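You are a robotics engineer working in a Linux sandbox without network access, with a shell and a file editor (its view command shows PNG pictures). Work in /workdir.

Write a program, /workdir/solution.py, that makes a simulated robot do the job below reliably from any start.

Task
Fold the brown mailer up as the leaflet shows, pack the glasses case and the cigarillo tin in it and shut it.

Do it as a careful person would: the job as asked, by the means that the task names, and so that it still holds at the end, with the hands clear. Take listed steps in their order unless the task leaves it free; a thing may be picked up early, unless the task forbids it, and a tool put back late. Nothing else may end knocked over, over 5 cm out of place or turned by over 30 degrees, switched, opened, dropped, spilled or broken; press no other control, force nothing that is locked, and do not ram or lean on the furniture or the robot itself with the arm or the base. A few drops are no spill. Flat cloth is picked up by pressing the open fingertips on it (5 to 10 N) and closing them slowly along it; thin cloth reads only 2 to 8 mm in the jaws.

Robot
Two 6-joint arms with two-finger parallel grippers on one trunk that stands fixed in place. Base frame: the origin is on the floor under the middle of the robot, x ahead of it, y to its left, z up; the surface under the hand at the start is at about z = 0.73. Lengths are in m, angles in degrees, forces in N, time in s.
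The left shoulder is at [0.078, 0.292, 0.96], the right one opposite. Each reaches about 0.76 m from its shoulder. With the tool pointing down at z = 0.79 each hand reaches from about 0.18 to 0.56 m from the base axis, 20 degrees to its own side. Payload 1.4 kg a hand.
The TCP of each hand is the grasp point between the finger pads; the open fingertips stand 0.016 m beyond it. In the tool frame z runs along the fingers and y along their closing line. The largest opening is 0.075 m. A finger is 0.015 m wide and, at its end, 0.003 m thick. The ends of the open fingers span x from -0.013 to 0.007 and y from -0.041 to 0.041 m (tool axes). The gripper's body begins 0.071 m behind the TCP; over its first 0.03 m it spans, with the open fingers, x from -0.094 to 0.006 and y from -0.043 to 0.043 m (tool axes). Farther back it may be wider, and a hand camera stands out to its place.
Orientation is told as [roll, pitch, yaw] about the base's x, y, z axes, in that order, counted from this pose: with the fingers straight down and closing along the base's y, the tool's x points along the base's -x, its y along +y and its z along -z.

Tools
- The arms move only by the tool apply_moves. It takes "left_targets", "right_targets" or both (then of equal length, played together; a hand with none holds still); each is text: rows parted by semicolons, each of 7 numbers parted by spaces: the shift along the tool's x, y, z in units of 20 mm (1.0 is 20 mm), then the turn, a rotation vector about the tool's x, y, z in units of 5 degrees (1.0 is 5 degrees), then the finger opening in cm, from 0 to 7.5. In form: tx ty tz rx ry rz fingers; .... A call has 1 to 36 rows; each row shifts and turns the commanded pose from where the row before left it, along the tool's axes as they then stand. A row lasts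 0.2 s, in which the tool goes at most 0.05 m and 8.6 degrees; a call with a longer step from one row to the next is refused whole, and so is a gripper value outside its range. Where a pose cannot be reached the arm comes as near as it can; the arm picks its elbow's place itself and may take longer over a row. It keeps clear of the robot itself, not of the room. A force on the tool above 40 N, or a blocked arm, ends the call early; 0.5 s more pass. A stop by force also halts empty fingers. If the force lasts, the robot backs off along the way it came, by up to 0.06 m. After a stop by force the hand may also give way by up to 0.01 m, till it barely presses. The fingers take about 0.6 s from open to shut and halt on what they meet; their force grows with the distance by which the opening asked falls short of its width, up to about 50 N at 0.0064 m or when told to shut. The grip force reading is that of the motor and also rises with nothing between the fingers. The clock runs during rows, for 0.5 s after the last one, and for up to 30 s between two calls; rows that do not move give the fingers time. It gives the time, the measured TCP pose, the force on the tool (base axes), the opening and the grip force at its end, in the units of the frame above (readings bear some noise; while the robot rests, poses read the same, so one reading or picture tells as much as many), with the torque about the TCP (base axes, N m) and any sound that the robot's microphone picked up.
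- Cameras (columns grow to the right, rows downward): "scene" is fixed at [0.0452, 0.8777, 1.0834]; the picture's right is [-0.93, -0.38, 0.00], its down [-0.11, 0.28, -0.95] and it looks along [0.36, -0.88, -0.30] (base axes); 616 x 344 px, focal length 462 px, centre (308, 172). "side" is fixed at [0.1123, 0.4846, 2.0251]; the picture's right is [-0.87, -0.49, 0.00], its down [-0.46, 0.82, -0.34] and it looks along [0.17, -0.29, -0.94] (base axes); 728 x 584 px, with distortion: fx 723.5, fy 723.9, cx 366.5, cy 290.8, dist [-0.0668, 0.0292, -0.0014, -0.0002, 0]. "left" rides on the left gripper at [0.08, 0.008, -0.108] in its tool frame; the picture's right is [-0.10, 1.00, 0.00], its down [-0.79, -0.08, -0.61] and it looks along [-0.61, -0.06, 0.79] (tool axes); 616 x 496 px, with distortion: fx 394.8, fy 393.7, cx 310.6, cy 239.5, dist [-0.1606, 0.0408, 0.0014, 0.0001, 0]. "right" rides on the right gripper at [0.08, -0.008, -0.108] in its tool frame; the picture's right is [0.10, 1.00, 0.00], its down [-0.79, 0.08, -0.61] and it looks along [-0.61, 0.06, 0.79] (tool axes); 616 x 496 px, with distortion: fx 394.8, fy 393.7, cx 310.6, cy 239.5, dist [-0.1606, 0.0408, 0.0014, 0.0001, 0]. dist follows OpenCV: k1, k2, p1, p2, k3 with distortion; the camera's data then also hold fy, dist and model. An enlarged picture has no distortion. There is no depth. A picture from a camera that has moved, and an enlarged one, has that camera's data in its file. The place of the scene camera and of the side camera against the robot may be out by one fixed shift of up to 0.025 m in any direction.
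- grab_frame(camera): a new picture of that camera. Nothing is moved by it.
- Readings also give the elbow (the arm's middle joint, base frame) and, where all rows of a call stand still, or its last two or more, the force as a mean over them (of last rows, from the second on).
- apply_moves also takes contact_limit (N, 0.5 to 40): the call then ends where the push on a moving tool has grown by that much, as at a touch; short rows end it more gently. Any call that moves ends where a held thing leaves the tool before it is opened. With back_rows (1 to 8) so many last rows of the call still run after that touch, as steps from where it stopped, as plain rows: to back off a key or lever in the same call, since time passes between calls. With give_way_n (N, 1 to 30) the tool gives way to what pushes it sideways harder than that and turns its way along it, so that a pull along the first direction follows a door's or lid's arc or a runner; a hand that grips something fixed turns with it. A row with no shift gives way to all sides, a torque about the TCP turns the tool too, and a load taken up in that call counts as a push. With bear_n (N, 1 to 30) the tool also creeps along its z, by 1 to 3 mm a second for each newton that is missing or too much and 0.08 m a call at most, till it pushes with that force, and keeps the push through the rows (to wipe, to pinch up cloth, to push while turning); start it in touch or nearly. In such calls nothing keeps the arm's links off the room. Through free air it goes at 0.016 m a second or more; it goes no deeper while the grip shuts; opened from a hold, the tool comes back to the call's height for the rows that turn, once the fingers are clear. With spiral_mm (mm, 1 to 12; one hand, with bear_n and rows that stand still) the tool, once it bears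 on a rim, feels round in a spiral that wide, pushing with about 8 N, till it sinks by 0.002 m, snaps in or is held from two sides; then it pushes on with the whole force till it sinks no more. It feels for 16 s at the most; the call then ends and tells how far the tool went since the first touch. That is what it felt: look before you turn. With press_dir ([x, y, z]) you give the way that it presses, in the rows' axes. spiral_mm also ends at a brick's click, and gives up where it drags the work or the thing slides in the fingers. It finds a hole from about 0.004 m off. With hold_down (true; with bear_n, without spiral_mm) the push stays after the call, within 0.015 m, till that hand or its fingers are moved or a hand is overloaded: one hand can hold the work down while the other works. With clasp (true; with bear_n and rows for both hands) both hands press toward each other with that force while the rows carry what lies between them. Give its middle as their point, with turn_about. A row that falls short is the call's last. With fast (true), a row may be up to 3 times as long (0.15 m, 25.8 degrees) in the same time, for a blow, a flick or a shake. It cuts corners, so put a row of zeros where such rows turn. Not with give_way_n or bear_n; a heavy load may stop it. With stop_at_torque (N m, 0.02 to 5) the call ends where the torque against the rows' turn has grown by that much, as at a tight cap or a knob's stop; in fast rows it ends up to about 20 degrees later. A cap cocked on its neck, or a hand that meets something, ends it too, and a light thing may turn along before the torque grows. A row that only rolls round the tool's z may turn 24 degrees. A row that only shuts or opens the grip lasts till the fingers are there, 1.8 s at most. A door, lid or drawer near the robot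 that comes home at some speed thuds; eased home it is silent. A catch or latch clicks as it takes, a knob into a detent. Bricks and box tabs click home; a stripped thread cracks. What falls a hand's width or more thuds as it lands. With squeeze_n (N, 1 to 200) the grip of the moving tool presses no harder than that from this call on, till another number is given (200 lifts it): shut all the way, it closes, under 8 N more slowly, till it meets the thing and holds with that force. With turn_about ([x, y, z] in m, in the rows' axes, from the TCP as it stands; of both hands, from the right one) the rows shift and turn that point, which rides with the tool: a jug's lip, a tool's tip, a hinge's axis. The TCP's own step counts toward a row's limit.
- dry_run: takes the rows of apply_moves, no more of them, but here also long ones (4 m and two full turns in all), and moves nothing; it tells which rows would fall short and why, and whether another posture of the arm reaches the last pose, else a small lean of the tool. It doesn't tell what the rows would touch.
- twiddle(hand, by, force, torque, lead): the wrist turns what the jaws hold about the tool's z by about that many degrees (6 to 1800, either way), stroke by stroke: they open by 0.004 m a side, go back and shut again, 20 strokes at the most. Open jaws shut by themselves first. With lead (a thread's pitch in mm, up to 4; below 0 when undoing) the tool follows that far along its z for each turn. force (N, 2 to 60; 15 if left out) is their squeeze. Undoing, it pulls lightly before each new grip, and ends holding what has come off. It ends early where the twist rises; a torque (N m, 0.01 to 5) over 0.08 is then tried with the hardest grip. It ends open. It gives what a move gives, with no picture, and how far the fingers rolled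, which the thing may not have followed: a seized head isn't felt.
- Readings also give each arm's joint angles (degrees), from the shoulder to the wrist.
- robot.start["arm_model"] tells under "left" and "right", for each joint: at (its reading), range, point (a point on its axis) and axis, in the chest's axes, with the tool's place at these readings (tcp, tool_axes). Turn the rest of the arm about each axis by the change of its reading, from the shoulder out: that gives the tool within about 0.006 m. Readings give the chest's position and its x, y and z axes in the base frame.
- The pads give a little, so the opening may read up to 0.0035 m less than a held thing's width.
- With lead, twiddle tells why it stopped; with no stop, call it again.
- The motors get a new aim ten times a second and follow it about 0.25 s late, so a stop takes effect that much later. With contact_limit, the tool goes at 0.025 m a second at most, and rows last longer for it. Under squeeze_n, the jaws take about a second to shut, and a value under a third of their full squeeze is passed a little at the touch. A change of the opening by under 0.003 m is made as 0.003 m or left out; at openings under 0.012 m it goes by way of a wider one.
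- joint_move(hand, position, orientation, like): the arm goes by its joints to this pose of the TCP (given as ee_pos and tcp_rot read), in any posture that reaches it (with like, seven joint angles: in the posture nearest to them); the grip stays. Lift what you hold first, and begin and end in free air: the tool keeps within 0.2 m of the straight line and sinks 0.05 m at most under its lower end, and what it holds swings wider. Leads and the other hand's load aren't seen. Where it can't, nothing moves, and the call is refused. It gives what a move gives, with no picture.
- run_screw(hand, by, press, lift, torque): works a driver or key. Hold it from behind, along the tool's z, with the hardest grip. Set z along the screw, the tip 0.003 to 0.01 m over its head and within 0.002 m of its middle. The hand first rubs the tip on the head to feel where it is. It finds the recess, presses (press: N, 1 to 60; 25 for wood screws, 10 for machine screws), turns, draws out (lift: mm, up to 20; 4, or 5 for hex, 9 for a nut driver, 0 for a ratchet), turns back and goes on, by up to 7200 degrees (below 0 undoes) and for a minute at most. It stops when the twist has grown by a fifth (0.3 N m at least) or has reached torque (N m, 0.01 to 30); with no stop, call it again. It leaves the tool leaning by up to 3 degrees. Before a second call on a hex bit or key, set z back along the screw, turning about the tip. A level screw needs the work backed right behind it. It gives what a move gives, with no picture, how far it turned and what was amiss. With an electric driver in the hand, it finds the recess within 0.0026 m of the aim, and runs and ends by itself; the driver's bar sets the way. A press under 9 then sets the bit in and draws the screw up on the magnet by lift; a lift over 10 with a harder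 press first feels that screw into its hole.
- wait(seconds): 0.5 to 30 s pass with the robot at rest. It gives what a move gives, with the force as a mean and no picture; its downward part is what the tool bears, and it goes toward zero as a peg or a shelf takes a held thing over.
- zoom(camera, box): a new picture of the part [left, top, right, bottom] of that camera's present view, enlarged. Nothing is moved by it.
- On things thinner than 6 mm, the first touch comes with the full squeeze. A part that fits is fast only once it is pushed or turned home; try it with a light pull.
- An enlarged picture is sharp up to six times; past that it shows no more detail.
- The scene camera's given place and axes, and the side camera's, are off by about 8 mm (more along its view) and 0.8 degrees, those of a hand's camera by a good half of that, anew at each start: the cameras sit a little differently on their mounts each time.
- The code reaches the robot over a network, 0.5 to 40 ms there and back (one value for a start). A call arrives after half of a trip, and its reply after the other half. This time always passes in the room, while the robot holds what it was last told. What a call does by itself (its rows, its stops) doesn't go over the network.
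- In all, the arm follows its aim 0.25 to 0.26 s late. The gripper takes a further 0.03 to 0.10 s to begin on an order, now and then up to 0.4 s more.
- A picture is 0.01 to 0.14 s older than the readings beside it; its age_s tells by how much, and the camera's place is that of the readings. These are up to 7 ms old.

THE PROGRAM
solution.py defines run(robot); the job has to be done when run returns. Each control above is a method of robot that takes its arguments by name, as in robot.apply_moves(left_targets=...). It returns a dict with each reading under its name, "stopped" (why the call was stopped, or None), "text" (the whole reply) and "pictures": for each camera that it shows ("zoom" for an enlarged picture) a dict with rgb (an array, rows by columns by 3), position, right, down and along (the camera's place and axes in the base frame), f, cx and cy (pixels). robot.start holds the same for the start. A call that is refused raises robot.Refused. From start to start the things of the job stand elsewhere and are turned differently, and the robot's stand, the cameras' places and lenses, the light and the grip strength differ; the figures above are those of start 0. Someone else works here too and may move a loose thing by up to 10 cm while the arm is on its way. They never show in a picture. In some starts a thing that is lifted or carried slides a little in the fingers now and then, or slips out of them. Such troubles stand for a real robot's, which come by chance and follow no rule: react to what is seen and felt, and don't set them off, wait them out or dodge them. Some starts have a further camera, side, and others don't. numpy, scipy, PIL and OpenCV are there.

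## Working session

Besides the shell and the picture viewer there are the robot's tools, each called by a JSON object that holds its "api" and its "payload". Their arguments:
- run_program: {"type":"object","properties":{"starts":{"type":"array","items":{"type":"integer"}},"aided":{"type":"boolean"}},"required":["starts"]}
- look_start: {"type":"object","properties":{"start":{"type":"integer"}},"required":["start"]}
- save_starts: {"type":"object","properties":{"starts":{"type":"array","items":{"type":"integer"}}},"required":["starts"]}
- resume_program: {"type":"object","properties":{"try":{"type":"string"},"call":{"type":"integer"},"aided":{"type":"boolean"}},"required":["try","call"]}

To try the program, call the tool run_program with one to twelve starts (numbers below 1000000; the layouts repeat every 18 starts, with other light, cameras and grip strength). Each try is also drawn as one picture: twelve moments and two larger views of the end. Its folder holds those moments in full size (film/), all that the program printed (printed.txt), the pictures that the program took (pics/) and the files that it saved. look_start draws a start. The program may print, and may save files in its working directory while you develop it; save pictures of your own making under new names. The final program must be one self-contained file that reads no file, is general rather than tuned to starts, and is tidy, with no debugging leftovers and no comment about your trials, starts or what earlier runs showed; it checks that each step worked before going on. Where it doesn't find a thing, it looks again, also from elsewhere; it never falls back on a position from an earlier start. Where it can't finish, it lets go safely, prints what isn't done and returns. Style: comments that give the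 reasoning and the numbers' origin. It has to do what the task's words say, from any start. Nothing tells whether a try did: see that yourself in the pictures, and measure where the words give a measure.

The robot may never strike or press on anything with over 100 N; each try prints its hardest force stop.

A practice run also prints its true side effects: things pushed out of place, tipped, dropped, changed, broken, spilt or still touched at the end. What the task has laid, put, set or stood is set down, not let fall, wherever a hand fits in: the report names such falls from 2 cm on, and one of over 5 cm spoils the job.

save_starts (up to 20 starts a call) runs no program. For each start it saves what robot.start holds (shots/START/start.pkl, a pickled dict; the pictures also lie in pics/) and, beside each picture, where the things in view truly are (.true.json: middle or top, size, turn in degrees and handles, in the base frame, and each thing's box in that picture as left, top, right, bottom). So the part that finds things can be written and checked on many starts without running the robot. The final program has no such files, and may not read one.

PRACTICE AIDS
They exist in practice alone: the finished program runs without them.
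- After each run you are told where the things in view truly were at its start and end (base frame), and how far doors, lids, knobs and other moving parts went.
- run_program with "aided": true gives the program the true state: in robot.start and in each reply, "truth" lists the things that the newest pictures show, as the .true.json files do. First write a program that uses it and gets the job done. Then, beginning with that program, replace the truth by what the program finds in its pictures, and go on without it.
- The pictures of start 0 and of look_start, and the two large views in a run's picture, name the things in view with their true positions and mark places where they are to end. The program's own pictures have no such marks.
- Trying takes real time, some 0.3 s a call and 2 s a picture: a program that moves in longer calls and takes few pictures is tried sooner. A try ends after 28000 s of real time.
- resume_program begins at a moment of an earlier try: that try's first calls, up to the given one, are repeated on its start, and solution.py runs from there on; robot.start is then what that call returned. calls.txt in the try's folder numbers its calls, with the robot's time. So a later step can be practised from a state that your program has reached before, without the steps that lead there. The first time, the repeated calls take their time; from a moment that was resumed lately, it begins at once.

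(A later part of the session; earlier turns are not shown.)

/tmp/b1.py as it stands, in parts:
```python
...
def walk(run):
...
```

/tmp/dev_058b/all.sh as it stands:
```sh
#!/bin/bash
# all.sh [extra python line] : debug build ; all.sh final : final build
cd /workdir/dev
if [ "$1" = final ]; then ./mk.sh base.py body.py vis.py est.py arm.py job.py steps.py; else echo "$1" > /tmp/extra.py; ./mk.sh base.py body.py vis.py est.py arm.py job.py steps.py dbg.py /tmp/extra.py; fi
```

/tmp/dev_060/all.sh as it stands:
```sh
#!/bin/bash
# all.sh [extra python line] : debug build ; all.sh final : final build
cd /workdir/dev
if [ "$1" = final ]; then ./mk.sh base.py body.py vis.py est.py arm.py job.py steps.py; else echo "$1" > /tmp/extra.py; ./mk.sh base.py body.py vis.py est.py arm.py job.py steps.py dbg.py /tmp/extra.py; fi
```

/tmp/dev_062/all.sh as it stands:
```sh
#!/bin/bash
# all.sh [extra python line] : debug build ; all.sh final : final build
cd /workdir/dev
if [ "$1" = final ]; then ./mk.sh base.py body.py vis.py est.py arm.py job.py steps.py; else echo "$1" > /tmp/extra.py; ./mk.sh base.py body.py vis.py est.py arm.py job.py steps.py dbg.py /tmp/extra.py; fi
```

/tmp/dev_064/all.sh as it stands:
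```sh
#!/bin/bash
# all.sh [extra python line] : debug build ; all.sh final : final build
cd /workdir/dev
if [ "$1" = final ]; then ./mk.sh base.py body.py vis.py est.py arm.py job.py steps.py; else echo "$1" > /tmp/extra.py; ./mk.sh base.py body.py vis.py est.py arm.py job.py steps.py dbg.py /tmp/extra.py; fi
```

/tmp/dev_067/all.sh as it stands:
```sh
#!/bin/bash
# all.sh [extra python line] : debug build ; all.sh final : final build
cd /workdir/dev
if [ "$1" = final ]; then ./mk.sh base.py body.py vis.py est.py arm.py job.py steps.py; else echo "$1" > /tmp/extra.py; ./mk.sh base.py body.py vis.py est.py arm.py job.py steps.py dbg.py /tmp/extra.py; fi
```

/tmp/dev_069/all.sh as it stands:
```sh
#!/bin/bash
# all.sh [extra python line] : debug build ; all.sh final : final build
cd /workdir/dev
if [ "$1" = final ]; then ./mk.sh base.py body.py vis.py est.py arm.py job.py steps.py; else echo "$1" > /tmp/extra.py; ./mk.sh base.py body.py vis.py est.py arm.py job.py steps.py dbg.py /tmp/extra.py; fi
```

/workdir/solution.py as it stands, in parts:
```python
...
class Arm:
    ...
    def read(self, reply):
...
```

```bash
cd /workdir/dev && ./all.sh final && cd .. && wc solution.py && python3 - <<'E'
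import ast,re
src=open('/workdir/solution.py').read(); t=ast.parse(src)
names={n.id for n in ast.walk(t) if isinstance(n,ast.Name) and isinstance(n.ctx,ast.Load)}|{n.attr for n in ast.walk(t) if isinstance(n,ast.Attribute)}
for n in ast.walk(t):
    if isinstance(n,(ast.Import,ast.ImportFrom)):
        for a in n.names:
            if (a.asname or a.name) not in names: print('unused import',a.name)
    if isinstance(n,(ast.FunctionDef,ast.ClassDef)) and n.name not in names and not n.name.startswith('__'): print('unused def',n.name)
for n in t.body:
    if isinstance(n,ast.Assign):
        for x in ast.walk(n.targets[0]):
            if isinstance(x,ast.Name) and x.id not in names: print('unused const',x.id)
print('longest',sorted(map(len,src.splitlines()))[-8:])
for i,l in enumerate(src.splitlines(),1):
    if re.search(r'truth|pickle|open\(|debug|\btrial|\brun \d|start \d|print\(|TODO|earlier',l): print(i,l[:160])
E
sed -n 1,125p solution.py
```

```text
  2103  15562 113635 solution.py
unused def run
longest [139, 140, 142, 142, 142, 142, 143, 144]
627                 trials = np.tile(x, (len(angles), 1))
628                 trials[:, i] = angles
629                 odd = np.minimum(0.5 * (trials - expected) ** 2 / np.diag(self.P), 6).sum(1)
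630                 scores = [sum(self.score(v, t, 3) for v in views) for t in trials] - odd
631                 x, total = trials[scores.argmax()], scores.max()
1952     def reopen(self, h, spots):
1988             self.reopen(h, ridge)
2097         print('Not done: %s (%s).' % (', '.join(step[0] for step in todo), why))
2103         print('The hands could not be parked (%s).' % why)
"""Folds a roll-end mailer as its leaflet shows, packs the glasses case and the cigarillo tin, and shuts it.

Card springs back, so every crease is first folded well past its angle, one hand folding while the other holds.
The arms are soft and their readings are some degrees off, so one filter (World) estimates the mailer's place,
its 16 creases and the arms' errors from the mailer's edges in the pictures, and each push is commanded as a
pose plus the lead that the joints need to give its force.

Units: m in the base frame; mm in the box frame (origin in the middle of the mailer's floor, on the table;
u toward the lid, v to the left, z up); degrees for creases (0 flat, 90 shut) and for the hands' attitudes.
"""
import re
from collections import namedtuple
from contextlib import contextmanager
from itertools import product

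import cv2
import numpy as np
from scipy.optimize import least_squares
from scipy.spatial import ConvexHull
from scipy.spatial.distance import cdist
from scipy.spatial.transform import Rotation

U, V, UP = np.eye(3)
TABLE = 0.73
HANDS = ('left', 'right')
SIDE = {'left': 1, 'right': -1}
OTHER = {'left': 'right', 'right': 'left'}
R0 = np.diag([-1.0, 1.0, -1.0])  # the tool's axes at roll = pitch = yaw = 0


class Halt(Exception):
    """A step cannot go on as planned."""


def unit(v):
    return np.asarray(v, float) / np.linalg.norm(v)


def rotmat(v):
    return cv2.Rodrigues(np.asarray(v, float))[0]


def rotvec(R):
    return cv2.Rodrigues(np.ascontiguousarray(R))[0].ravel()


def turn(axis, deg):
    return rotmat(unit(axis) * np.radians(deg))


def from_rpy(rpy):
    return Rotation.from_euler('xyz', rpy, degrees=True).as_matrix() @ R0


class Kin:
    """One arm's kinematics, from robot.start['arm_model'] without its third joint, which never moves."""

    def __init__(self, model, chest):
        k = [0, 1, 3, 4, 5, 6]
        self.at = np.radians(np.array(model['at'])[k])
        self.lim = np.radians(np.array(model['range'])[k])
        self.pt = np.array(model['point'])[k] + chest
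        self.ax = np.array([unit(model['axis'][i]) for i in k])
        self.p0 = np.array(model['tcp']) + chest
        u, _, vt = np.linalg.svd(np.array(model['tool_axes']).T)
        self.R0 = u @ vt

    def fk(self, q):
        """The tool's place and axes, and a point on and the direction of each joint's axis."""
        R, t, pts, axs = np.eye(3), np.zeros(3), [], []
        for i in range(6):
            pts.append(R @ self.pt[i] + t)
            axs.append(R @ self.ax[i])
            Ri = rotmat(self.ax[i] * (q[i] - self.at[i]))
            R, t = R @ Ri, t + R @ (self.pt[i] - Ri @ self.pt[i])
        return R @ self.p0 + t, R @ self.R0, np.array(pts), np.array(axs)

    def jac(self, q):
        p, R, pts, axs = self.fk(q)
        return p, R, np.vstack([np.cross(axs, p - pts).T, axs.T])

    def guess(self, p):
        """Elbow up, the arm turned toward p."""
        d = p - self.pt[0]
        return np.array([np.arctan2(d[1], d[0]) * self.ax[0, 2], 0.9, 1.5, 0.7, 1.57, 0])

    def ik(self, p, R, q, rounds=40):
        """Joint angles near q for this pose, and what is left of the error (a radian counts as 0.2 m)."""
        weight = np.array([1, 1, 1, 0.2, 0.2, 0.2])
        for _ in range(rounds):
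            pc, Rc, J = self.jac(q)
            e = np.r_[p - pc, rotvec(R @ Rc.T)] * weight
            if np.linalg.norm(e) < 3e-5:
                break
            J = J * weight[:, None]
            dq = np.linalg.solve(J.T @ J + 1e-5 * np.eye(6), J.T @ e)
            q = np.clip(q + dq * min(1, 0.4 / np.abs(dq).max()), *self.lim.T)
        return q, np.linalg.norm(e)


# ---------------------------------------------------------------- the robot's body and its softness

TIP = np.array([0, 0, 0.016])           # between the fingertips (tool axes)
HEEL = np.array([0.006, 0, -0.071])     # the edge of the gripper's body on the camera's side
APEX = np.array([0.006, 0.039, 0.0135])  # the corner of an open fingertip that the hand's camera sees

# Balls (x, y, z, radius) that fill one finger and the gripper with its camera, and the boxes of the trunk's
# beam and its two shoulders; sized from the task's figures and from pictures of the robot.
FINGER = np.array([(0, 1.5, 12, 5), (-1, 3, -2, 7), (-14, 3, -2, 7), (-2, 5, -18, 8), (-16, 5, -18, 8), (-30, 4, -18, 7),
                   (-4, 8, -36, 11), (-24, 8, -36, 10), (-46, 5, -36, 9)]
                  + [(x, 12, -58, 14) for x in (-6, -25, -44, -63, -83)]) / 1000
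PALM = np.array([(x, y, -77, 14) for x in (-8, -44, -80) for y in (-32, 0, 32)]
                + [(-44, 0, z, 31) for z in (-100, -125, -150, -175)]
                + [(-86, 0, -97, 18), (88, 0, -118, 26)] + [(x, 0, -116, 9) for x in (0, 18, 36, 54)]) / 1000
TRUNK = np.array([[(-0.2, -0.48, 0.78), (0, 0.24, 0.89), (0, -0.36, 0.89)], [(0.147, 0.48, 0.892), (0.12, 0.36, 1), (0.12, -0.24, 1)]])
# How near to the trunk the robot lets these balls and the wrist's four be commanded, as dry runs tell, plus 8 mm for friction.
SHY = np.r_[[0.021] * 2 * len(FINGER), [0.014] * (len(PALM) - 5), [0.009] * 9] + 0.008

STIFF = np.array([80, 80, 80, 10, 10, 10])  # N m per radian that a joint lags, from force readings against lag
# The share of a joint's lag by which its link gives way unread, within the friction band and beyond it.
GIVE, FLEX = np.array([0.3, 0.1, 0.08, 0.17, 0.2, 0.2]), 0.05


def balls(kin, q, grip):
    """The hand (opened by grip cm), the wrist and the arm as balls in the base frame."""
```

```bash
cd /workdir && cp solution.py /tmp/final_070.py; python3 -c "print([s%18 for s in (190,192,194,195,196,198,199,200,203,206,208,209)])"
```

```text
[10, 12, 14, 15, 16, 0, 1, 2, 5, 8, 10, 11]
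```

{"api": "run_program", "payload": {"starts": [190,192,194,195,196,198,199,200,203,206,208,209]}}

```text
start 190: the program ran to its end; ended at 768 s after 480 calls; force stops 0; side effects: none; picture: runs/070_start190/film.png
truly, at the start (base frame, m): brown mailer middle [0.325, 0.233, 0.731], turned -101.0 degrees; glasses case middle [0.433, -0.188, 0.748], turned -106.0 degrees; brown mailer inside top [0.329, 0.232, 0.733], turned -101.0 degrees; cigarillo tin middle [0.518, -0.212, 0.747], turned -106.0 degrees; brown mailer front wall middle [0.234, 0.251, 0.731], turned to 0.0 degrees (shut 90.0, open 0.0); brown mailer back wall middle [0.416, 0.215, 0.731], turned to -0.0 degrees (shut 90.0, open 0.0); brown mailer right outer wall middle [0.299, 0.103, 0.731], turned to -0.0 degrees (shut 90.0, open 0.0); brown mailer left outer wall middle [0.351, 0.363, 0.731], turned to -0.0 degrees (shut 90.0, open 0.0); brown mailer right front ear middle [0.211, 0.132, 0.731], turned to -0.0 degrees (shut 90.0, open 0.0); brown mailer left front ear middle [0.258, 0.37, 0.731], turned to -0.0 degrees (shut 90.0, open 0.0); brown mailer right back ear middle [0.391, 0.096, 0.731], turned to 0.0 degrees (shut 90.0, open 0.0); brown mailer left back ear middle [0.438, 0.334, 0.731], turned to 0.0 degrees (shut 90.0, open 0.0); brown mailer right wall top middle [0.292, 0.066, 0.731], turned to 0.0 degrees (shut 90.0, open 0.0); brown mailer left wall top middle [0.358, 0.4, 0.731], turned to 0.0 degrees (shut 90.0, open 0.0); brown mailer lid middle [0.506, 0.197, 0.731], turned to -0.0 degrees (shut 90.0, open 0.0); brown mailer right inner wall middle [0.285, 0.03, 0.731], turned to 0.0 degrees (shut 90.0, open 0.0)
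truly, at the end (base frame, m): brown mailer middle [0.38, 0.177, 0.731], turned -85.0 degrees; glasses case middle [0.393, 0.174, 0.743], turned -85.0 degrees; brown mailer inside top [0.384, 0.178, 0.733], turned -85.0 degrees; cigarillo tin middle [0.397, 0.177, 0.763], turned -85.0 degrees; brown mailer left wall top middle [0.371, 0.272, 0.8], turned to 90.1 degrees (shut 90.0, open 0.0); brown mailer left front ear middle [0.338, 0.269, 0.764], turned to 89.5 degrees (shut 90.0, open 0.0); brown mailer left outer wall middle [0.371, 0.275, 0.766], turned to 89.6 degrees (shut 90.0, open 0.0); brown mailer left inner wall middle [0.372, 0.268, 0.766], turned to 89.3 degrees (shut 90.0, open 0.0); brown mailer left lid wing middle [0.374, 0.261, 0.772], turned to 97.7 degrees (shut 90.0, open 0.0); brown mailer left back ear middle [0.403, 0.275, 0.764], turned to 89.5 degrees (shut 90.0, open 0.0); grey parts board middle [0.474, -0.2, 0.734], turned -106.0 degrees; brown mailer lid middle [0.381, 0.177, 0.797], turned to 91.3 degrees (shut 90.0, open 0.0); brown mailer front wall middle [0.321, 0.172, 0.765], turned to 89.3 degrees (shut 90.0, open 0.0); brown mailer tuck flap middle [0.324, 0.172, 0.764], turned to 88.3 degrees (shut 90.0, open 0.0); brown mailer back wall middle [0.439, 0.183, 0.766], turned to 91.0 degrees (shut 90.0, open 0.0); brown mailer right wall top middle [0.389, 0.082, 0.8], turned to 87.7 degrees (shut 90.0, open 0.0)
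truly, parts that move: brown mailer front wall turns from 90 (shut) to 0 (open) degrees: 0 at the start, 0 to 147.4 on the way, 89.3 at the end; brown mailer back wall turns from 90 (shut) to 0 (open) degrees: -0 at the start, -0.1 to 91 on the way, 91 at the end; brown mailer right outer wall turns from 90 (shut) to 0 (open) degrees: -0 at the start, -0 to 90.4 on the way, 89.6 at the end; brown mailer left outer wall turns from 90 (shut) to 0 (open) degrees: -0 at the start, -0 to 90.3 on the way, 89.6 at the end; brown mailer right front ear turns from 90 (shut) to 0 (open) degrees: -0 at the start, -28.9 to 152.3 on the way, 89.5 at the end; brown mailer left front ear turns from 90 (shut) to 0 (open) degrees: -0 at the start, -24 to 153 on the way, 89.5 at the end; brown mailer right back ear turns from 90 (shut) to 0 (open) degrees: 0 at the start, 0 to 154.9 on the way, 89.5 at the end; brown mailer left back ear turns from 90 (shut) to 0 (open) degrees: 0 at the start, 0 to 153.5 on the way, 89.5 at the end

start 192: the program ran to its end; ended at 759 s after 474 calls; force stops 0; side effects: none; picture: runs/070_start192/film.png
truly, at the start (base frame, m): brown mailer middle [0.449, 0.151, 0.731], turned -64.0 degrees; glasses case middle [0.588, -0.322, 0.748], turned 140.0 degrees; brown mailer inside top [0.453, 0.152, 0.733], turned -64.0 degrees; cigarillo tin middle [0.532, -0.39, 0.747], turned 140.0 degrees; brown mailer left inner wall middle [0.36, 0.337, 0.731], turned to 0.0 degrees (shut 90.0, open 0.0); brown mailer left wall top middle [0.375, 0.304, 0.731], turned to 0.0 degrees (shut 90.0, open 0.0); brown mailer left outer wall middle [0.392, 0.27, 0.731], turned to -0.0 degrees (shut 90.0, open 0.0); brown mailer left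 front ear middle [0.314, 0.22, 0.731], turned to -0.0 degrees (shut 90.0, open 0.0); brown mailer left back ear middle [0.479, 0.3, 0.731], turned to 0.0 degrees (shut 90.0, open 0.0); brown mailer left lid wing middle [0.567, 0.332, 0.731], turned to 0.0 degrees (shut 90.0, open 0.0); grey parts board middle [0.561, -0.355, 0.734], turned 140.0 degrees; brown mailer front wall middle [0.365, 0.11, 0.731], turned to 0.0 degrees (shut 90.0, open 0.0); brown mailer back wall middle [0.533, 0.191, 0.731], turned to -0.0 degrees (shut 90.0, open 0.0)
truly, at the end (base frame, m): brown mailer middle [0.386, 0.168, 0.731], turned -88.0 degrees; glasses case middle [0.393, 0.168, 0.743], turned -87.0 degrees; brown mailer inside top [0.39, 0.168, 0.733], turned -88.0 degrees; cigarillo tin middle [0.392, 0.163, 0.763], turned -88.0 degrees; brown mailer left wall top middle [0.382, 0.263, 0.8], turned to 80.8 degrees (shut 90.0, open 0.0); brown mailer left front ear middle [0.349, 0.262, 0.764], turned to 89.5 degrees (shut 90.0, open 0.0); brown mailer left outer wall middle [0.382, 0.266, 0.766], turned to 89.7 degrees (shut 90.0, open 0.0); brown mailer left inner wall middle [0.382, 0.259, 0.767], turned to 98.6 degrees (shut 90.0, open 0.0); brown mailer left lid wing middle [0.383, 0.251, 0.772], turned to 97.6 degrees (shut 90.0, open 0.0); brown mailer left back ear middle [0.414, 0.264, 0.764], turned to 89.5 degrees (shut 90.0, open 0.0); brown mailer lid middle [0.386, 0.168, 0.797], turned to 91.3 degrees (shut 90.0, open 0.0); brown mailer front wall middle [0.326, 0.165, 0.765], turned to 89.4 degrees (shut 90.0, open 0.0); brown mailer tuck flap middle [0.329, 0.166, 0.764], turned to 88.3 degrees (shut 90.0, open 0.0); brown mailer back wall middle [0.444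, 0.17, 0.766], turned to 91.0 degrees (shut 90.0, open 0.0); grey parts board middle [0.561, -0.355, 0.734], turned 140.0 degrees; brown mailer right wall top middle [0.39, 0.073, 0.8], turned to 89.8 degrees (shut 90.0, open 0.0)
truly, parts that move: brown mailer left inner wall turns from 90 (shut) to 0 (open) degrees: 0 at the start, 0 to 105.4 on the way, 98.6 at the end; brown mailer left wall top turns from 90 (shut) to 0 (open) degrees: 0 at the start, 0 to 98.6 on the way, 80.8 at the end; brown mailer left outer wall turns from 90 (shut) to 0 (open) degrees: -0 at the start, -0 to 90 on the way, 89.7 at the end; brown mailer left front ear turns from 90 (shut) to 0 (open) degrees: -0 at the start, -35.2 to 152.7 on the way, 89.5 at the end; brown mailer left back ear turns from 90 (shut) to 0 (open) degrees: 0 at the start, 0 to 156.8 on the way, 89.5 at the end; brown mailer left lid wing turns from 90 (shut) to 0 (open) degrees: 0 at the start, 0 to 172 on the way, 97.6 at the end; brown mailer front wall turns from 90 (shut) to 0 (open) degrees: 0 at the start, 0 to 149.3 on the way, 89.4 at the end; brown mailer back wall turns from 90 (shut) to 0 (open) degrees: -0 at the start, -0.4 to 91.7 on the way, 91 at the end

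start 194: the program ran to its end; ended at 770 s after 509 calls; force stops 1, the hardest at 40 N; side effects: none; picture: runs/070_start194/film.png
truly, at the start (base frame, m): brown mailer middle [0.443, 0.123, 0.731], turned -68.0 degrees; glasses case middle [0.541, -0.22, 0.748], turned 153.0 degrees; brown mailer inside top [0.447, 0.125, 0.733], turned -68.0 degrees; cigarillo tin middle [0.501, -0.298, 0.747], turned 153.0 degrees; brown mailer front wall middle [0.357, 0.088, 0.731], turned to 0.0 degrees (shut 90.0, open 0.0); brown mailer left front ear middle [0.313, 0.201, 0.731], turned to -0.0 degrees (shut 90.0, open 0.0); brown mailer left outer wall middle [0.393, 0.246, 0.731], turned to -0.0 degrees (shut 90.0, open 0.0); brown mailer left wall top middle [0.379, 0.281, 0.731], turned to 0.0 degrees (shut 90.0, open 0.0); brown mailer back wall middle [0.529, 0.158, 0.731], turned to -0.0 degrees (shut 90.0, open 0.0); brown mailer right front ear middle [0.404, -0.024, 0.731], turned to -0.0 degrees (shut 90.0, open 0.0); brown mailer left back ear middle [0.482, 0.27, 0.731], turned to 0.0 degrees (shut 90.0, open 0.0); brown mailer left inner wall middle [0.365, 0.315, 0.731], turned to 0.0 degrees (shut 90.0, open 0.0); brown mailer right outer wall middle [0.493, 0.0, 0.731], turned to -0.0 degrees (shut 90.0, open 0.0); brown mailer right wall top middle [0.507, -0.034, 0.731], turned to 0.0 degrees (shut 90.0, open 0.0); brown mailer right back ear middle [0.573, 0.045, 0.731], turned to 0.0 degrees (shut 90.0, open 0.0); brown mailer lid middle [0.614, 0.192, 0.731], turned to -0.0 degrees (shut 90.0, open 0.0)
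truly, at the end (base frame, m): brown mailer middle [0.382, 0.176, 0.731], turned -88.0 degrees; glasses case middle [0.392, 0.167, 0.743], turned -87.0 degrees; cigarillo tin middle [0.393, 0.173, 0.763], turned -87.0 degrees; brown mailer left wall top middle [0.378, 0.271, 0.8], turned to 86.4 degrees (shut 90.0, open 0.0); brown mailer left front ear middle [0.345, 0.269, 0.764], turned to 89.5 degrees (shut 90.0, open 0.0); brown mailer left outer wall middle [0.378, 0.274, 0.766], turned to 89.6 degrees (shut 90.0, open 0.0); brown mailer left inner wall middle [0.378, 0.267, 0.766], turned to 93.0 degrees (shut 90.0, open 0.0); brown mailer left lid wing middle [0.38, 0.26, 0.772], turned to 97.2 degrees (shut 90.0, open 0.0); brown mailer left back ear middle [0.41, 0.272, 0.764], turned to 89.5 degrees (shut 90.0, open 0.0); brown mailer lid middle [0.383, 0.176, 0.797], turned to 91.5 degrees (shut 90.0, open 0.0); brown mailer front wall middle [0.323, 0.173, 0.765], turned to 89.4 degrees (shut 90.0, open 0.0); brown mailer tuck flap middle [0.326, 0.173, 0.764], turned to 88.1 degrees (shut 90.0, open 0.0); grey parts board middle [0.521, -0.258, 0.734], turned 153.0 degrees; brown mailer back wall middle [0.44, 0.178, 0.766], turned to 90.8 degrees (shut 90.0, open 0.0); brown mailer right wall top middle [0.386, 0.081, 0.8], turned to 89.2 degrees (shut 90.0, open 0.0); brown mailer right lid wing middle [0.387, 0.092, 0.772], turned to 97.4 degrees (shut 90.0, open 0.0)
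truly, parts that move: brown mailer front wall turns from 90 (shut) to 0 (open) degrees: 0 at the start, 0 to 146.1 on the way, 89.4 at the end; brown mailer left front ear turns from 90 (shut) to 0 (open) degrees: -0 at the start, -20.8 to 152.1 on the way, 89.5 at the end; brown mailer left outer wall turns from 90 (shut) to 0 (open) degrees: -0 at the start, -0 to 90.3 on the way, 89.6 at the end; brown mailer left wall top turns from 90 (shut) to 0 (open) degrees: 0 at the start, 0 to 99.2 on the way, 86.4 at the end; brown mailer back wall turns from 90 (shut) to 0 (open) degrees: -0 at the start, -0.3 to 92.3 on the way, 90.8 at the end; brown mailer right front ear turns from 90 (shut) to 0 (open) degrees: -0 at the start, -26.7 to 153.2 on the way, 89.5 at the end; brown mailer left back ear turns from 90 (shut) to 0 (open) degrees: 0 at the start, 0 to 154.9 on the way, 89.5 at the end; brown mailer left inner wall turns from 90 (shut) to 0 (open) degrees: 0 at the start, 0 to 106.9 on the way, 93 at the end

start 195: the program ran to its end; ended at 760 s after 482 calls; force stops 0; side effects: none; picture: runs/070_start195/film.png
truly, at the start (base frame, m): brown mailer middle [0.382, 0.171, 0.731], turned -53.0 degrees; glasses case middle [0.514, -0.192, 0.748], turned 47.0 degrees; brown mailer inside top [0.385, 0.174, 0.733], turned -53.0 degrees; cigarillo tin middle [0.449, -0.133, 0.747], turned 47.0 degrees; brown mailer front wall middle [0.308, 0.115, 0.731], turned to 0.0 degrees (shut 90.0, open 0.0); brown mailer left outer wall middle [0.301, 0.276, 0.731], turned to -0.0 degrees (shut 90.0, open 0.0); brown mailer left front ear middle [0.235, 0.212, 0.731], turned to -0.0 degrees (shut 90.0, open 0.0); brown mailer back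 wall middle [0.456, 0.228, 0.731], turned to -0.0 degrees (shut 90.0, open 0.0); brown mailer left wall top middle [0.278, 0.306, 0.731], turned to -0.0 degrees (shut 90.0, open 0.0); brown mailer left back ear middle [0.381, 0.323, 0.731], turned to 0.0 degrees (shut 90.0, open 0.0); brown mailer left inner wall middle [0.256, 0.335, 0.731], turned to 0.0 degrees (shut 90.0, open 0.0); brown mailer right outer wall middle [0.462, 0.066, 0.731], turned to -0.0 degrees (shut 90.0, open 0.0); brown mailer right front ear middle [0.383, 0.019, 0.731], turned to -0.0 degrees (shut 90.0, open 0.0); brown mailer right back ear middle [0.528, 0.13, 0.731], turned to 0.0 degrees (shut 90.0, open 0.0); brown mailer lid middle [0.528, 0.283, 0.731], turned to -0.0 degrees (shut 90.0, open 0.0); brown mailer left lid wing middle [0.46, 0.372, 0.731], turned to 0.0 degrees (shut 90.0, open 0.0)
truly, at the end (base frame, m): brown mailer middle [0.379, 0.164, 0.731], turned -88.0 degrees; glasses case middle [0.386, 0.17, 0.743], turned 93.0 degrees; cigarillo tin middle [0.383, 0.167, 0.763], turned 92.0 degrees; brown mailer left wall top middle [0.376, 0.259, 0.8], turned to 85.7 degrees (shut 90.0, open 0.0); brown mailer left front ear middle [0.343, 0.258, 0.764], turned to 89.5 degrees (shut 90.0, open 0.0); brown mailer left outer wall middle [0.375, 0.263, 0.766], turned to 89.6 degrees (shut 90.0, open 0.0); brown mailer left inner wall middle [0.376, 0.255, 0.767], turned to 93.7 degrees (shut 90.0, open 0.0); brown mailer left lid wing middle [0.377, 0.248, 0.772], turned to 97.7 degrees (shut 90.0, open 0.0); brown mailer left back ear middle [0.408, 0.26, 0.764], turned to 89.5 degrees (shut 90.0, open 0.0); grey parts board middle [0.482, -0.163, 0.734], turned 47.0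 degrees; brown mailer lid middle [0.38, 0.164, 0.797], turned to 91.5 degrees (shut 90.0, open 0.0); brown mailer front wall middle [0.32, 0.162, 0.765], turned to 89.4 degrees (shut 90.0, open 0.0); brown mailer tuck flap middle [0.323, 0.162, 0.764], turned to 88.1 degrees (shut 90.0, open 0.0); brown mailer back wall middle [0.438, 0.166, 0.766], turned to 90.8 degrees (shut 90.0, open 0.0); brown mailer right wall top middle [0.383, 0.069, 0.8], turned to 87.0 degrees (shut 90.0, open 0.0); brown mailer right front ear middle [0.35, 0.068, 0.764], turned to 89.5 degrees (shut 90.0, open 0.0)
truly, parts that move: brown mailer front wall turns from 90 (shut) to 0 (open) degrees: 0 at the start, 0 to 145.8 on the way, 89.4 at the end; brown mailer left outer wall turns from 90 (shut) to 0 (open) degrees: -0 at the start, -0 to 89.9 on the way, 89.6 at the end; brown mailer left front ear turns from 90 (shut) to 0 (open) degrees: -0 at the start, -20 to 152.4 on the way, 89.5 at the end; brown mailer back wall turns from 90 (shut) to 0 (open) degrees: -0 at the start, -0 to 90.8 on the way, 90.8 at the end; brown mailer left wall top turns from 90 (shut) to 0 (open) degrees: -0 at the start, -0 to 86.1 on the way, 85.7 at the end; brown mailer left back ear turns from 90 (shut) to 0 (open) degrees: 0 at the start, 0 to 152.4 on the way, 89.5 at the end; brown mailer left inner wall turns from 90 (shut) to 0 (open) degrees: 0 at the start, 0 to 108.1 on the way, 93.7 at the end; brown mailer right outer wall turns from 90 (shut) to 0 (open) degrees: -0 at the start, -0 to 90.4 on the way, 89.6 at the end

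start 196: the program ran to its end; ended at 764 s after 486 calls; force stops 0; side effects: none; picture: runs/070_start196/film.png
truly, at the start (base frame, m): brown mailer middle [0.479, 0.155, 0.731], turned -79.0 degrees; glasses case middle [0.584, -0.177, 0.748], turned 116.0 degrees; brown mailer inside top [0.483, 0.156, 0.733], turned -79.0 degrees; cigarillo tin middle [0.505, -0.216, 0.747], turned 116.0 degrees; brown mailer left inner wall middle [0.439, 0.358, 0.731], turned to 0.0 degrees (shut 90.0, open 0.0); brown mailer left wall top middle [0.446, 0.322, 0.731], turned to 0.0 degrees (shut 90.0, open 0.0); brown mailer left front ear middle [0.366, 0.256, 0.731], turned to -0.0 degrees (shut 90.0, open 0.0); brown mailer left outer wall middle [0.453, 0.285, 0.731], turned to -0.0 degrees (shut 90.0, open 0.0); brown mailer left back ear middle [0.546, 0.292, 0.731], turned to 0.0 degrees (shut 90.0, open 0.0); brown mailer front wall middle [0.388, 0.137, 0.731], turned to 0.0 degrees (shut 90.0, open 0.0)
truly, at the end (base frame, m): brown mailer middle [0.393, 0.183, 0.731], turned -88.0 degrees; glasses case middle [0.398, 0.181, 0.743], turned -87.0 degrees; brown mailer inside top [0.397, 0.183, 0.733], turned -88.0 degrees; cigarillo tin middle [0.397, 0.182, 0.763], turned 92.0 degrees; brown mailer left wall top middle [0.39, 0.278, 0.8], turned to 84.8 degrees (shut 90.0, open 0.0); brown mailer left front ear middle [0.357, 0.277, 0.764], turned to 89.5 degrees (shut 90.0, open 0.0); brown mailer left outer wall middle [0.39, 0.281, 0.766], turned to 89.6 degrees (shut 90.0, open 0.0); brown mailer left inner wall middle [0.39, 0.274, 0.767], turned to 94.5 degrees (shut 90.0, open 0.0); brown mailer left lid wing middle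 [0.392, 0.266, 0.772], turned to 97.5 degrees (shut 90.0, open 0.0); brown mailer left back ear middle [0.422, 0.279, 0.764], turned to 89.5 degrees (shut 90.0, open 0.0); brown mailer lid middle [0.393, 0.183, 0.797], turned to 91.4 degrees (shut 90.0, open 0.0); brown mailer front wall middle [0.334, 0.181, 0.765], turned to 89.4 degrees (shut 90.0, open 0.0); brown mailer tuck flap middle [0.337, 0.181, 0.764], turned to 88.2 degrees (shut 90.0, open 0.0); grey parts board middle [0.545, -0.197, 0.734], turned 116.0 degrees; brown mailer back wall middle [0.451, 0.184, 0.766], turned to 90.9 degrees (shut 90.0, open 0.0); brown mailer right wall top middle [0.396, 0.087, 0.8], turned to 85.6 degrees (shut 90.0, open 0.0)
truly, parts that move: brown mailer left inner wall turns from 90 (shut) to 0 (open) degrees: 0 at the start, -1.1 to 101.7 on the way, 94.5 at the end; brown mailer left wall top turns from 90 (shut) to 0 (open) degrees: 0 at the start, 0 to 98.8 on the way, 84.8 at the end; brown mailer left front ear turns from 90 (shut) to 0 (open) degrees: -0 at the start, -19.5 to 152.4 on the way, 89.5 at the end; brown mailer left outer wall turns from 90 (shut) to 0 (open) degrees: -0 at the start, -0 to 90 on the way, 89.6 at the end; brown mailer left back ear turns from 90 (shut) to 0 (open) degrees: 0 at the start, 0 to 157.8 on the way, 89.5 at the end; brown mailer front wall turns from 90 (shut) to 0 (open) degrees: 0 at the start, 0 to 145.4 on the way, 89.4 at the end; brown mailer right front ear turns from 90 (shut) to 0 (open) degrees: -0 at the start, -24.4 to 151.5 on the way, 89.5 at the end; brown mailer right inner wall turns from 90 (shut) to 0 (open) degrees: 0 at the start, 0 to 109.8 on the way, 93.8 at the end

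start 198: the program ran to its end; ended at 829 s after 527 calls; force stops 0; side effects: none; picture: runs/070_start198/film.png
truly, at the start (base frame, m): brown mailer middle [0.273, 0.217, 0.731], turned -105.0 degrees; glasses case middle [0.31, -0.233, 0.748], turned -9.0 degrees; brown mailer inside top [0.277, 0.216, 0.733], turned -105.0 degrees; cigarillo tin middle [0.324, -0.147, 0.747], turned -9.0 degrees; brown mailer back wall middle [0.363, 0.193, 0.731], turned to -0.0 degrees (shut 90.0, open 0.0); brown mailer left back ear middle [0.394, 0.31, 0.731], turned to 0.0 degrees (shut 90.0, open 0.0); brown mailer left outer wall middle [0.308, 0.345, 0.731], turned to -0.0 degrees (shut 90.0, open 0.0); brown mailer front wall middle [0.184, 0.241, 0.731], turned to 0.0 degrees (shut 90.0, open 0.0); brown mailer lid middle [0.451, 0.169, 0.731], turned to -0.0 degrees (shut 90.0, open 0.0); brown mailer right back ear middle [0.33, 0.076, 0.731], turned to 0.0 degrees (shut 90.0, open 0.0); brown mailer left wall top middle [0.318, 0.381, 0.731], turned to 0.0 degrees (shut 90.0, open 0.0); brown mailer right outer wall middle [0.239, 0.089, 0.731], turned to -0.0 degrees (shut 90.0, open 0.0); brown mailer left lid wing middle [0.481, 0.277, 0.731], turned to 0.0 degrees (shut 90.0, open 0.0); brown mailer left front ear middle [0.217, 0.358, 0.731], turned to -0.0 degrees (shut 90.0, open 0.0); brown mailer left inner wall middle [0.327, 0.416, 0.731], turned to 0.0 degrees (shut 90.0, open 0.0); brown mailer right lid wing middle [0.422, 0.06, 0.731], turned to 0.0 degrees (shut 90.0, open 0.0)
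truly, at the end (base frame, m): brown mailer middle [0.377, 0.172, 0.731], turned -90.0 degrees; glasses case middle [0.383, 0.175, 0.743], turned 92.0 degrees; brown mailer inside top [0.381, 0.172, 0.733], turned -90.0 degrees; cigarillo tin middle [0.383, 0.175, 0.763], turned 92.0 degrees; grey parts board middle [0.317, -0.191, 0.734], turned -9.0 degrees; brown mailer left wall top middle [0.377, 0.267, 0.8], turned to 86.5 degrees (shut 90.0, open 0.0); brown mailer left front ear middle [0.344, 0.267, 0.764], turned to 89.5 degrees (shut 90.0, open 0.0); brown mailer left outer wall middle [0.377, 0.27, 0.766], turned to 89.6 degrees (shut 90.0, open 0.0); brown mailer left inner wall middle [0.377, 0.263, 0.766], turned to 92.9 degrees (shut 90.0, open 0.0); brown mailer left lid wing middle [0.379, 0.255, 0.772], turned to 97.9 degrees (shut 90.0, open 0.0); brown mailer left back ear middle [0.409, 0.267, 0.764], turned to 89.5 degrees (shut 90.0, open 0.0); brown mailer lid middle [0.377, 0.172, 0.797], turned to 91.4 degrees (shut 90.0, open 0.0); brown mailer front wall middle [0.317, 0.172, 0.765], turned to 89.4 degrees (shut 90.0, open 0.0); brown mailer tuck flap middle [0.321, 0.172, 0.764], turned to 88.2 degrees (shut 90.0, open 0.0); brown mailer back wall middle [0.435, 0.172, 0.766], turned to 90.8 degrees (shut 90.0, open 0.0); brown mailer right wall top middle [0.376, 0.077, 0.8], turned to 88.9 degrees (shut 90.0, open 0.0)
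truly, parts that move: brown mailer back wall turns from 90 (shut) to 0 (open) degrees: -0 at the start, -0.3 to 90.8 on the way, 90.8 at the end; brown mailer left back ear turns from 90 (shut) to 0 (open) degrees: 0 at the start, 0 to 155 on the way, 89.5 at the end; brown mailer left outer wall turns from 90 (shut) to 0 (open) degrees: -0 at the start, -0 to 89.9 on the way, 89.6 at the end; brown mailer front wall turns from 90 (shut) to 0 (open) degrees: 0 at the start, 0 to 145.7 on the way, 89.4 at the end; brown mailer lid turns from 90 (shut) to 0 (open) degrees: -0 at the start, -1.8 to 91.5 on the way, 91.4 at the end; brown mailer right back ear turns from 90 (shut) to 0 (open) degrees: 0 at the start, 0 to 153.6 on the way, 89.5 at the end; brown mailer left wall top turns from 90 (shut) to 0 (open) degrees: 0 at the start, 0 to 98.4 on the way, 86.5 at the end; brown mailer right outer wall turns from 90 (shut) to 0 (open) degrees: -0 at the start, -0 to 90.4 on the way, 89.6 at the end

start 199: the program ran to its end; ended at 797 s after 503 calls; force stops 0; side effects: none; picture: runs/070_start199/film.png
truly, at the start (base frame, m): brown mailer middle [0.31, 0.297, 0.731], turned -62.0 degrees; glasses case middle [0.345, -0.119, 0.748], turned 66.0 degrees; brown mailer inside top [0.313, 0.299, 0.733], turned -62.0 degrees; cigarillo tin middle [0.265, -0.083, 0.747], turned 66.0 degrees; brown mailer front wall middle [0.228, 0.253, 0.731], turned to 0.0 degrees (shut 90.0, open 0.0); brown mailer left outer wall middle [0.247, 0.413, 0.731], turned to -0.0 degrees (shut 90.0, open 0.0); brown mailer back wall middle [0.392, 0.341, 0.731], turned to -0.0 degrees (shut 90.0, open 0.0); grey parts board middle [0.306, -0.101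, 0.734], turned 66.0 degrees; brown mailer left front ear middle [0.172, 0.36, 0.731], turned to -0.0 degrees (shut 90.0, open 0.0); brown mailer left back ear middle [0.333, 0.447, 0.731], turned to 0.0 degrees (shut 90.0, open 0.0); brown mailer left wall top middle [0.229, 0.446, 0.731], turned to 0.0 degrees (shut 90.0, open 0.0); brown mailer right front ear middle [0.287, 0.146, 0.731], turned to -0.0 degrees (shut 90.0, open 0.0); brown mailer right outer wall middle [0.373, 0.18, 0.731], turned to -0.0 degrees (shut 90.0, open 0.0); brown mailer left inner wall middle [0.212, 0.479, 0.731], turned to 0.0 degrees (shut 90.0, open 0.0); brown mailer right inner wall middle [0.408, 0.115, 0.731], turned to 0.0 degrees (shut 90.0, open 0.0); brown mailer right back ear middle [0.448, 0.233, 0.731], turned to 0.0 degrees (shut 90.0, open 0.0)
truly, at the end (base frame, m): brown mailer middle [0.387, 0.172, 0.731], turned -90.0 degrees; glasses case middle [0.393, 0.172, 0.743], turned 90.0 degrees; brown mailer inside top [0.391, 0.172, 0.733], turned -90.0 degrees; cigarillo tin middle [0.394, 0.173, 0.763], turned 90.0 degrees; brown mailer left wall top middle [0.386, 0.267, 0.8], turned to 85.7 degrees (shut 90.0, open 0.0); brown mailer left front ear middle [0.353, 0.267, 0.764], turned to 89.5 degrees (shut 90.0, open 0.0); brown mailer left outer wall middle [0.386, 0.271, 0.766], turned to 89.6 degrees (shut 90.0, open 0.0); brown mailer left inner wall middle [0.386, 0.264, 0.767], turned to 93.7 degrees (shut 90.0, open 0.0); brown mailer left lid wing middle [0.388, 0.256, 0.772], turned to 97.5 degrees (shut 90.0, open 0.0); grey parts board middle [0.306, -0.101, 0.734], turned 66.0 degrees; brown mailer lid middle [0.387, 0.172, 0.797], turned to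 91.3 degrees (shut 90.0, open 0.0); brown mailer front wall middle [0.327, 0.172, 0.765], turned to 89.4 degrees (shut 90.0, open 0.0); brown mailer tuck flap middle [0.33, 0.172, 0.764], turned to 88.3 degrees (shut 90.0, open 0.0); brown mailer back wall middle [0.445, 0.172, 0.766], turned to 91.0 degrees (shut 90.0, open 0.0); brown mailer right wall top middle [0.387, 0.077, 0.8], turned to 89.6 degrees (shut 90.0, open 0.0); brown mailer right front ear middle [0.354, 0.077, 0.764], turned to 89.5 degrees (shut 90.0, open 0.0)
truly, parts that move: brown mailer front wall turns from 90 (shut) to 0 (open) degrees: 0 at the start, 0 to 146.1 on the way, 89.4 at the end; brown mailer left outer wall turns from 90 (shut) to 0 (open) degrees: -0 at the start, -0 to 89.9 on the way, 89.6 at the end; brown mailer back wall turns from 90 (shut) to 0 (open) degrees: -0 at the start, -0.1 to 92.3 on the way, 91 at the end; brown mailer left front ear turns from 90 (shut) to 0 (open) degrees: -0 at the start, -21.1 to 152.9 on the way, 89.5 at the end; brown mailer left back ear turns from 90 (shut) to 0 (open) degrees: 0 at the start, 0 to 152.7 on the way, 89.5 at the end; brown mailer left wall top turns from 90 (shut) to 0 (open) degrees: 0 at the start, 0 to 97.8 on the way, 85.7 at the end; brown mailer right front ear turns from 90 (shut) to 0 (open) degrees: -0 at the start, -26.8 to 153.4 on the way, 89.5 at the end; brown mailer right outer wall turns from 90 (shut) to 0 (open) degrees: -0 at the start, -0 to 90.4 on the way, 89.6 at the end

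start 200: the program ran to its end; ended at 743 s after 468 calls; force stops 0; side effects: none; picture: runs/070_start200/film.png
truly, at the start (base frame, m): brown mailer middle [0.346, 0.14, 0.731], turned -106.0 degrees; glasses case middle [0.405, -0.208, 0.748], turned -117.0 degrees; brown mailer inside top [0.35, 0.138, 0.733], turned -106.0 degrees; cigarillo tin middle [0.483, -0.248, 0.747], turned -117.0 degrees; brown mailer front wall middle [0.257, 0.165, 0.731], turned to 0.0 degrees (shut 90.0, open 0.0); brown mailer right front ear middle [0.224, 0.048, 0.731], turned to -0.0 degrees (shut 90.0, open 0.0); brown mailer right outer wall middle [0.309, 0.012, 0.731], turned to -0.0 degrees (shut 90.0, open 0.0); brown mailer right wall top middle [0.299, -0.024, 0.731], turned to 0.0 degrees (shut 90.0, open 0.0); brown mailer right inner wall middle [0.289, -0.059, 0.731], turned to 0.0 degrees (shut 90.0, open 0.0); brown mailer back wall middle [0.435, 0.114, 0.731], turned to -0.0 degrees (shut 90.0, open 0.0); brown mailer right back ear middle [0.4, -0.002, 0.731], turned to 0.0 degrees (shut 90.0, open 0.0); brown mailer left front ear middle [0.291, 0.281, 0.731], turned to -0.0 degrees (shut 90.0, open 0.0); brown mailer left outer wall middle [0.383, 0.267, 0.731], turned to -0.0 degrees (shut 90.0, open 0.0); brown mailer left wall top middle [0.393, 0.303, 0.731], turned to 0.0 degrees (shut 90.0, open 0.0); brown mailer left back ear middle [0.468, 0.231, 0.731], turned to 0.0 degrees (shut 90.0, open 0.0); brown mailer right lid wing middle [0.492, -0.02, 0.731], turned to 0.0 degrees (shut 90.0, open 0.0)
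truly, at the end (base frame, m): brown mailer middle [0.37, 0.173, 0.731], turned -86.0 degrees; glasses case middle [0.376, 0.174, 0.743], turned -86.0 degrees; cigarillo tin middle [0.37, 0.175, 0.763], turned -86.0 degrees; brown mailer left wall top middle [0.364, 0.268, 0.8], turned to 84.3 degrees (shut 90.0, open 0.0); brown mailer left front ear middle [0.331, 0.266, 0.764], turned to 89.5 degrees (shut 90.0, open 0.0); brown mailer left outer wall middle [0.364, 0.271, 0.766], turned to 89.6 degrees (shut 90.0, open 0.0); brown mailer left inner wall middle [0.365, 0.264, 0.767], turned to 95.1 degrees (shut 90.0, open 0.0); brown mailer left lid wing middle [0.367, 0.256, 0.772], turned to 98.5 degrees (shut 90.0, open 0.0); brown mailer left back ear middle [0.396, 0.27, 0.764], turned to 89.5 degrees (shut 90.0, open 0.0); grey parts board middle [0.443, -0.228, 0.734], turned -117.0 degrees; brown mailer lid middle [0.371, 0.173, 0.797], turned to 91.5 degrees (shut 90.0, open 0.0); brown mailer front wall middle [0.311, 0.169, 0.765], turned to 89.4 degrees (shut 90.0, open 0.0); brown mailer tuck flap middle [0.314, 0.17, 0.764], turned to 88.1 degrees (shut 90.0, open 0.0); brown mailer back wall middle [0.429, 0.177, 0.766], turned to 90.8 degrees (shut 90.0, open 0.0); brown mailer right wall top middle [0.376, 0.078, 0.8], turned to 89.4 degrees (shut 90.0, open 0.0); brown mailer right front ear middle [0.344, 0.076, 0.764], turned to 89.5 degrees (shut 90.0, open 0.0)
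truly, parts that move: brown mailer front wall turns from 90 (shut) to 0 (open) degrees: 0 at the start, 0 to 146.1 on the way, 89.4 at the end; brown mailer right front ear turns from 90 (shut) to 0 (open) degrees: -0 at the start, -26.5 to 153.2 on the way, 89.5 at the end; brown mailer right outer wall turns from 90 (shut) to 0 (open) degrees: -0 at the start, -0 to 90.3 on the way, 89.6 at the end; brown mailer right wall top turns from 90 (shut) to 0 (open) degrees: 0 at the start, 0 to 94.7 on the way, 89.4 at the end; brown mailer right inner wall turns from 90 (shut) to 0 (open) degrees: 0 at the start, 0 to 107.6 on the way, 90 at the end; brown mailer back wall turns from 90 (shut) to 0 (open) degrees: -0 at the start, -0 to 90.8 on the way, 90.8 at the end; brown mailer right back ear turns from 90 (shut) to 0 (open) degrees: 0 at the start, 0 to 153.4 on the way, 89.5 at the end; brown mailer left front ear turns from 90 (shut) to 0 (open) degrees: -0 at the start, -20.8 to 152.4 on the way, 89.5 at the end

start 203: the program ran to its end; ended at 762 s after 479 calls; force stops 0; side effects: none; picture: runs/070_start203/film.png
truly, at the start (base frame, m): brown mailer middle [0.439, 0.089, 0.731], turned -53.0 degrees; glasses case middle [0.565, -0.232, 0.748], turned 145.0 degrees; brown mailer inside top [0.442, 0.091, 0.733], turned -53.0 degrees; cigarillo tin middle [0.514, -0.304, 0.747], turned 145.0 degrees; grey parts board middle [0.54, -0.267, 0.734], turned 145.0 degrees; brown mailer right front ear middle [0.439, -0.063, 0.731], turned to -0.0 degrees (shut 90.0, open 0.0); brown mailer left inner wall middle [0.315, 0.254, 0.731], turned to -0.0 degrees (shut 90.0, open 0.0); brown mailer left wall top middle [0.337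, 0.224, 0.731], turned to -0.0 degrees (shut 90.0, open 0.0); brown mailer right inner wall middle [0.563, -0.077, 0.731], turned to 0.0 degrees (shut 90.0, open 0.0); brown mailer right wall top middle [0.541, -0.047, 0.731], turned to 0.0 degrees (shut 90.0, open 0.0); brown mailer right outer wall middle [0.519, -0.017, 0.731], turned to -0.0 degrees (shut 90.0, open 0.0); brown mailer front wall middle [0.365, 0.033, 0.731], turned to 0.0 degrees (shut 90.0, open 0.0); brown mailer left back ear middle [0.439, 0.241, 0.731], turned to 0.0 degrees (shut 90.0, open 0.0); brown mailer left outer wall middle [0.359, 0.195, 0.731], turned to -0.0 degrees (shut 90.0, open 0.0); brown mailer left lid wing middle [0.519, 0.289, 0.731], turned to 0.0 degrees (shut 90.0, open 0.0); brown mailer left front ear middle [0.293, 0.131, 0.731], turned to -0.0 degrees (shut 90.0, open 0.0)
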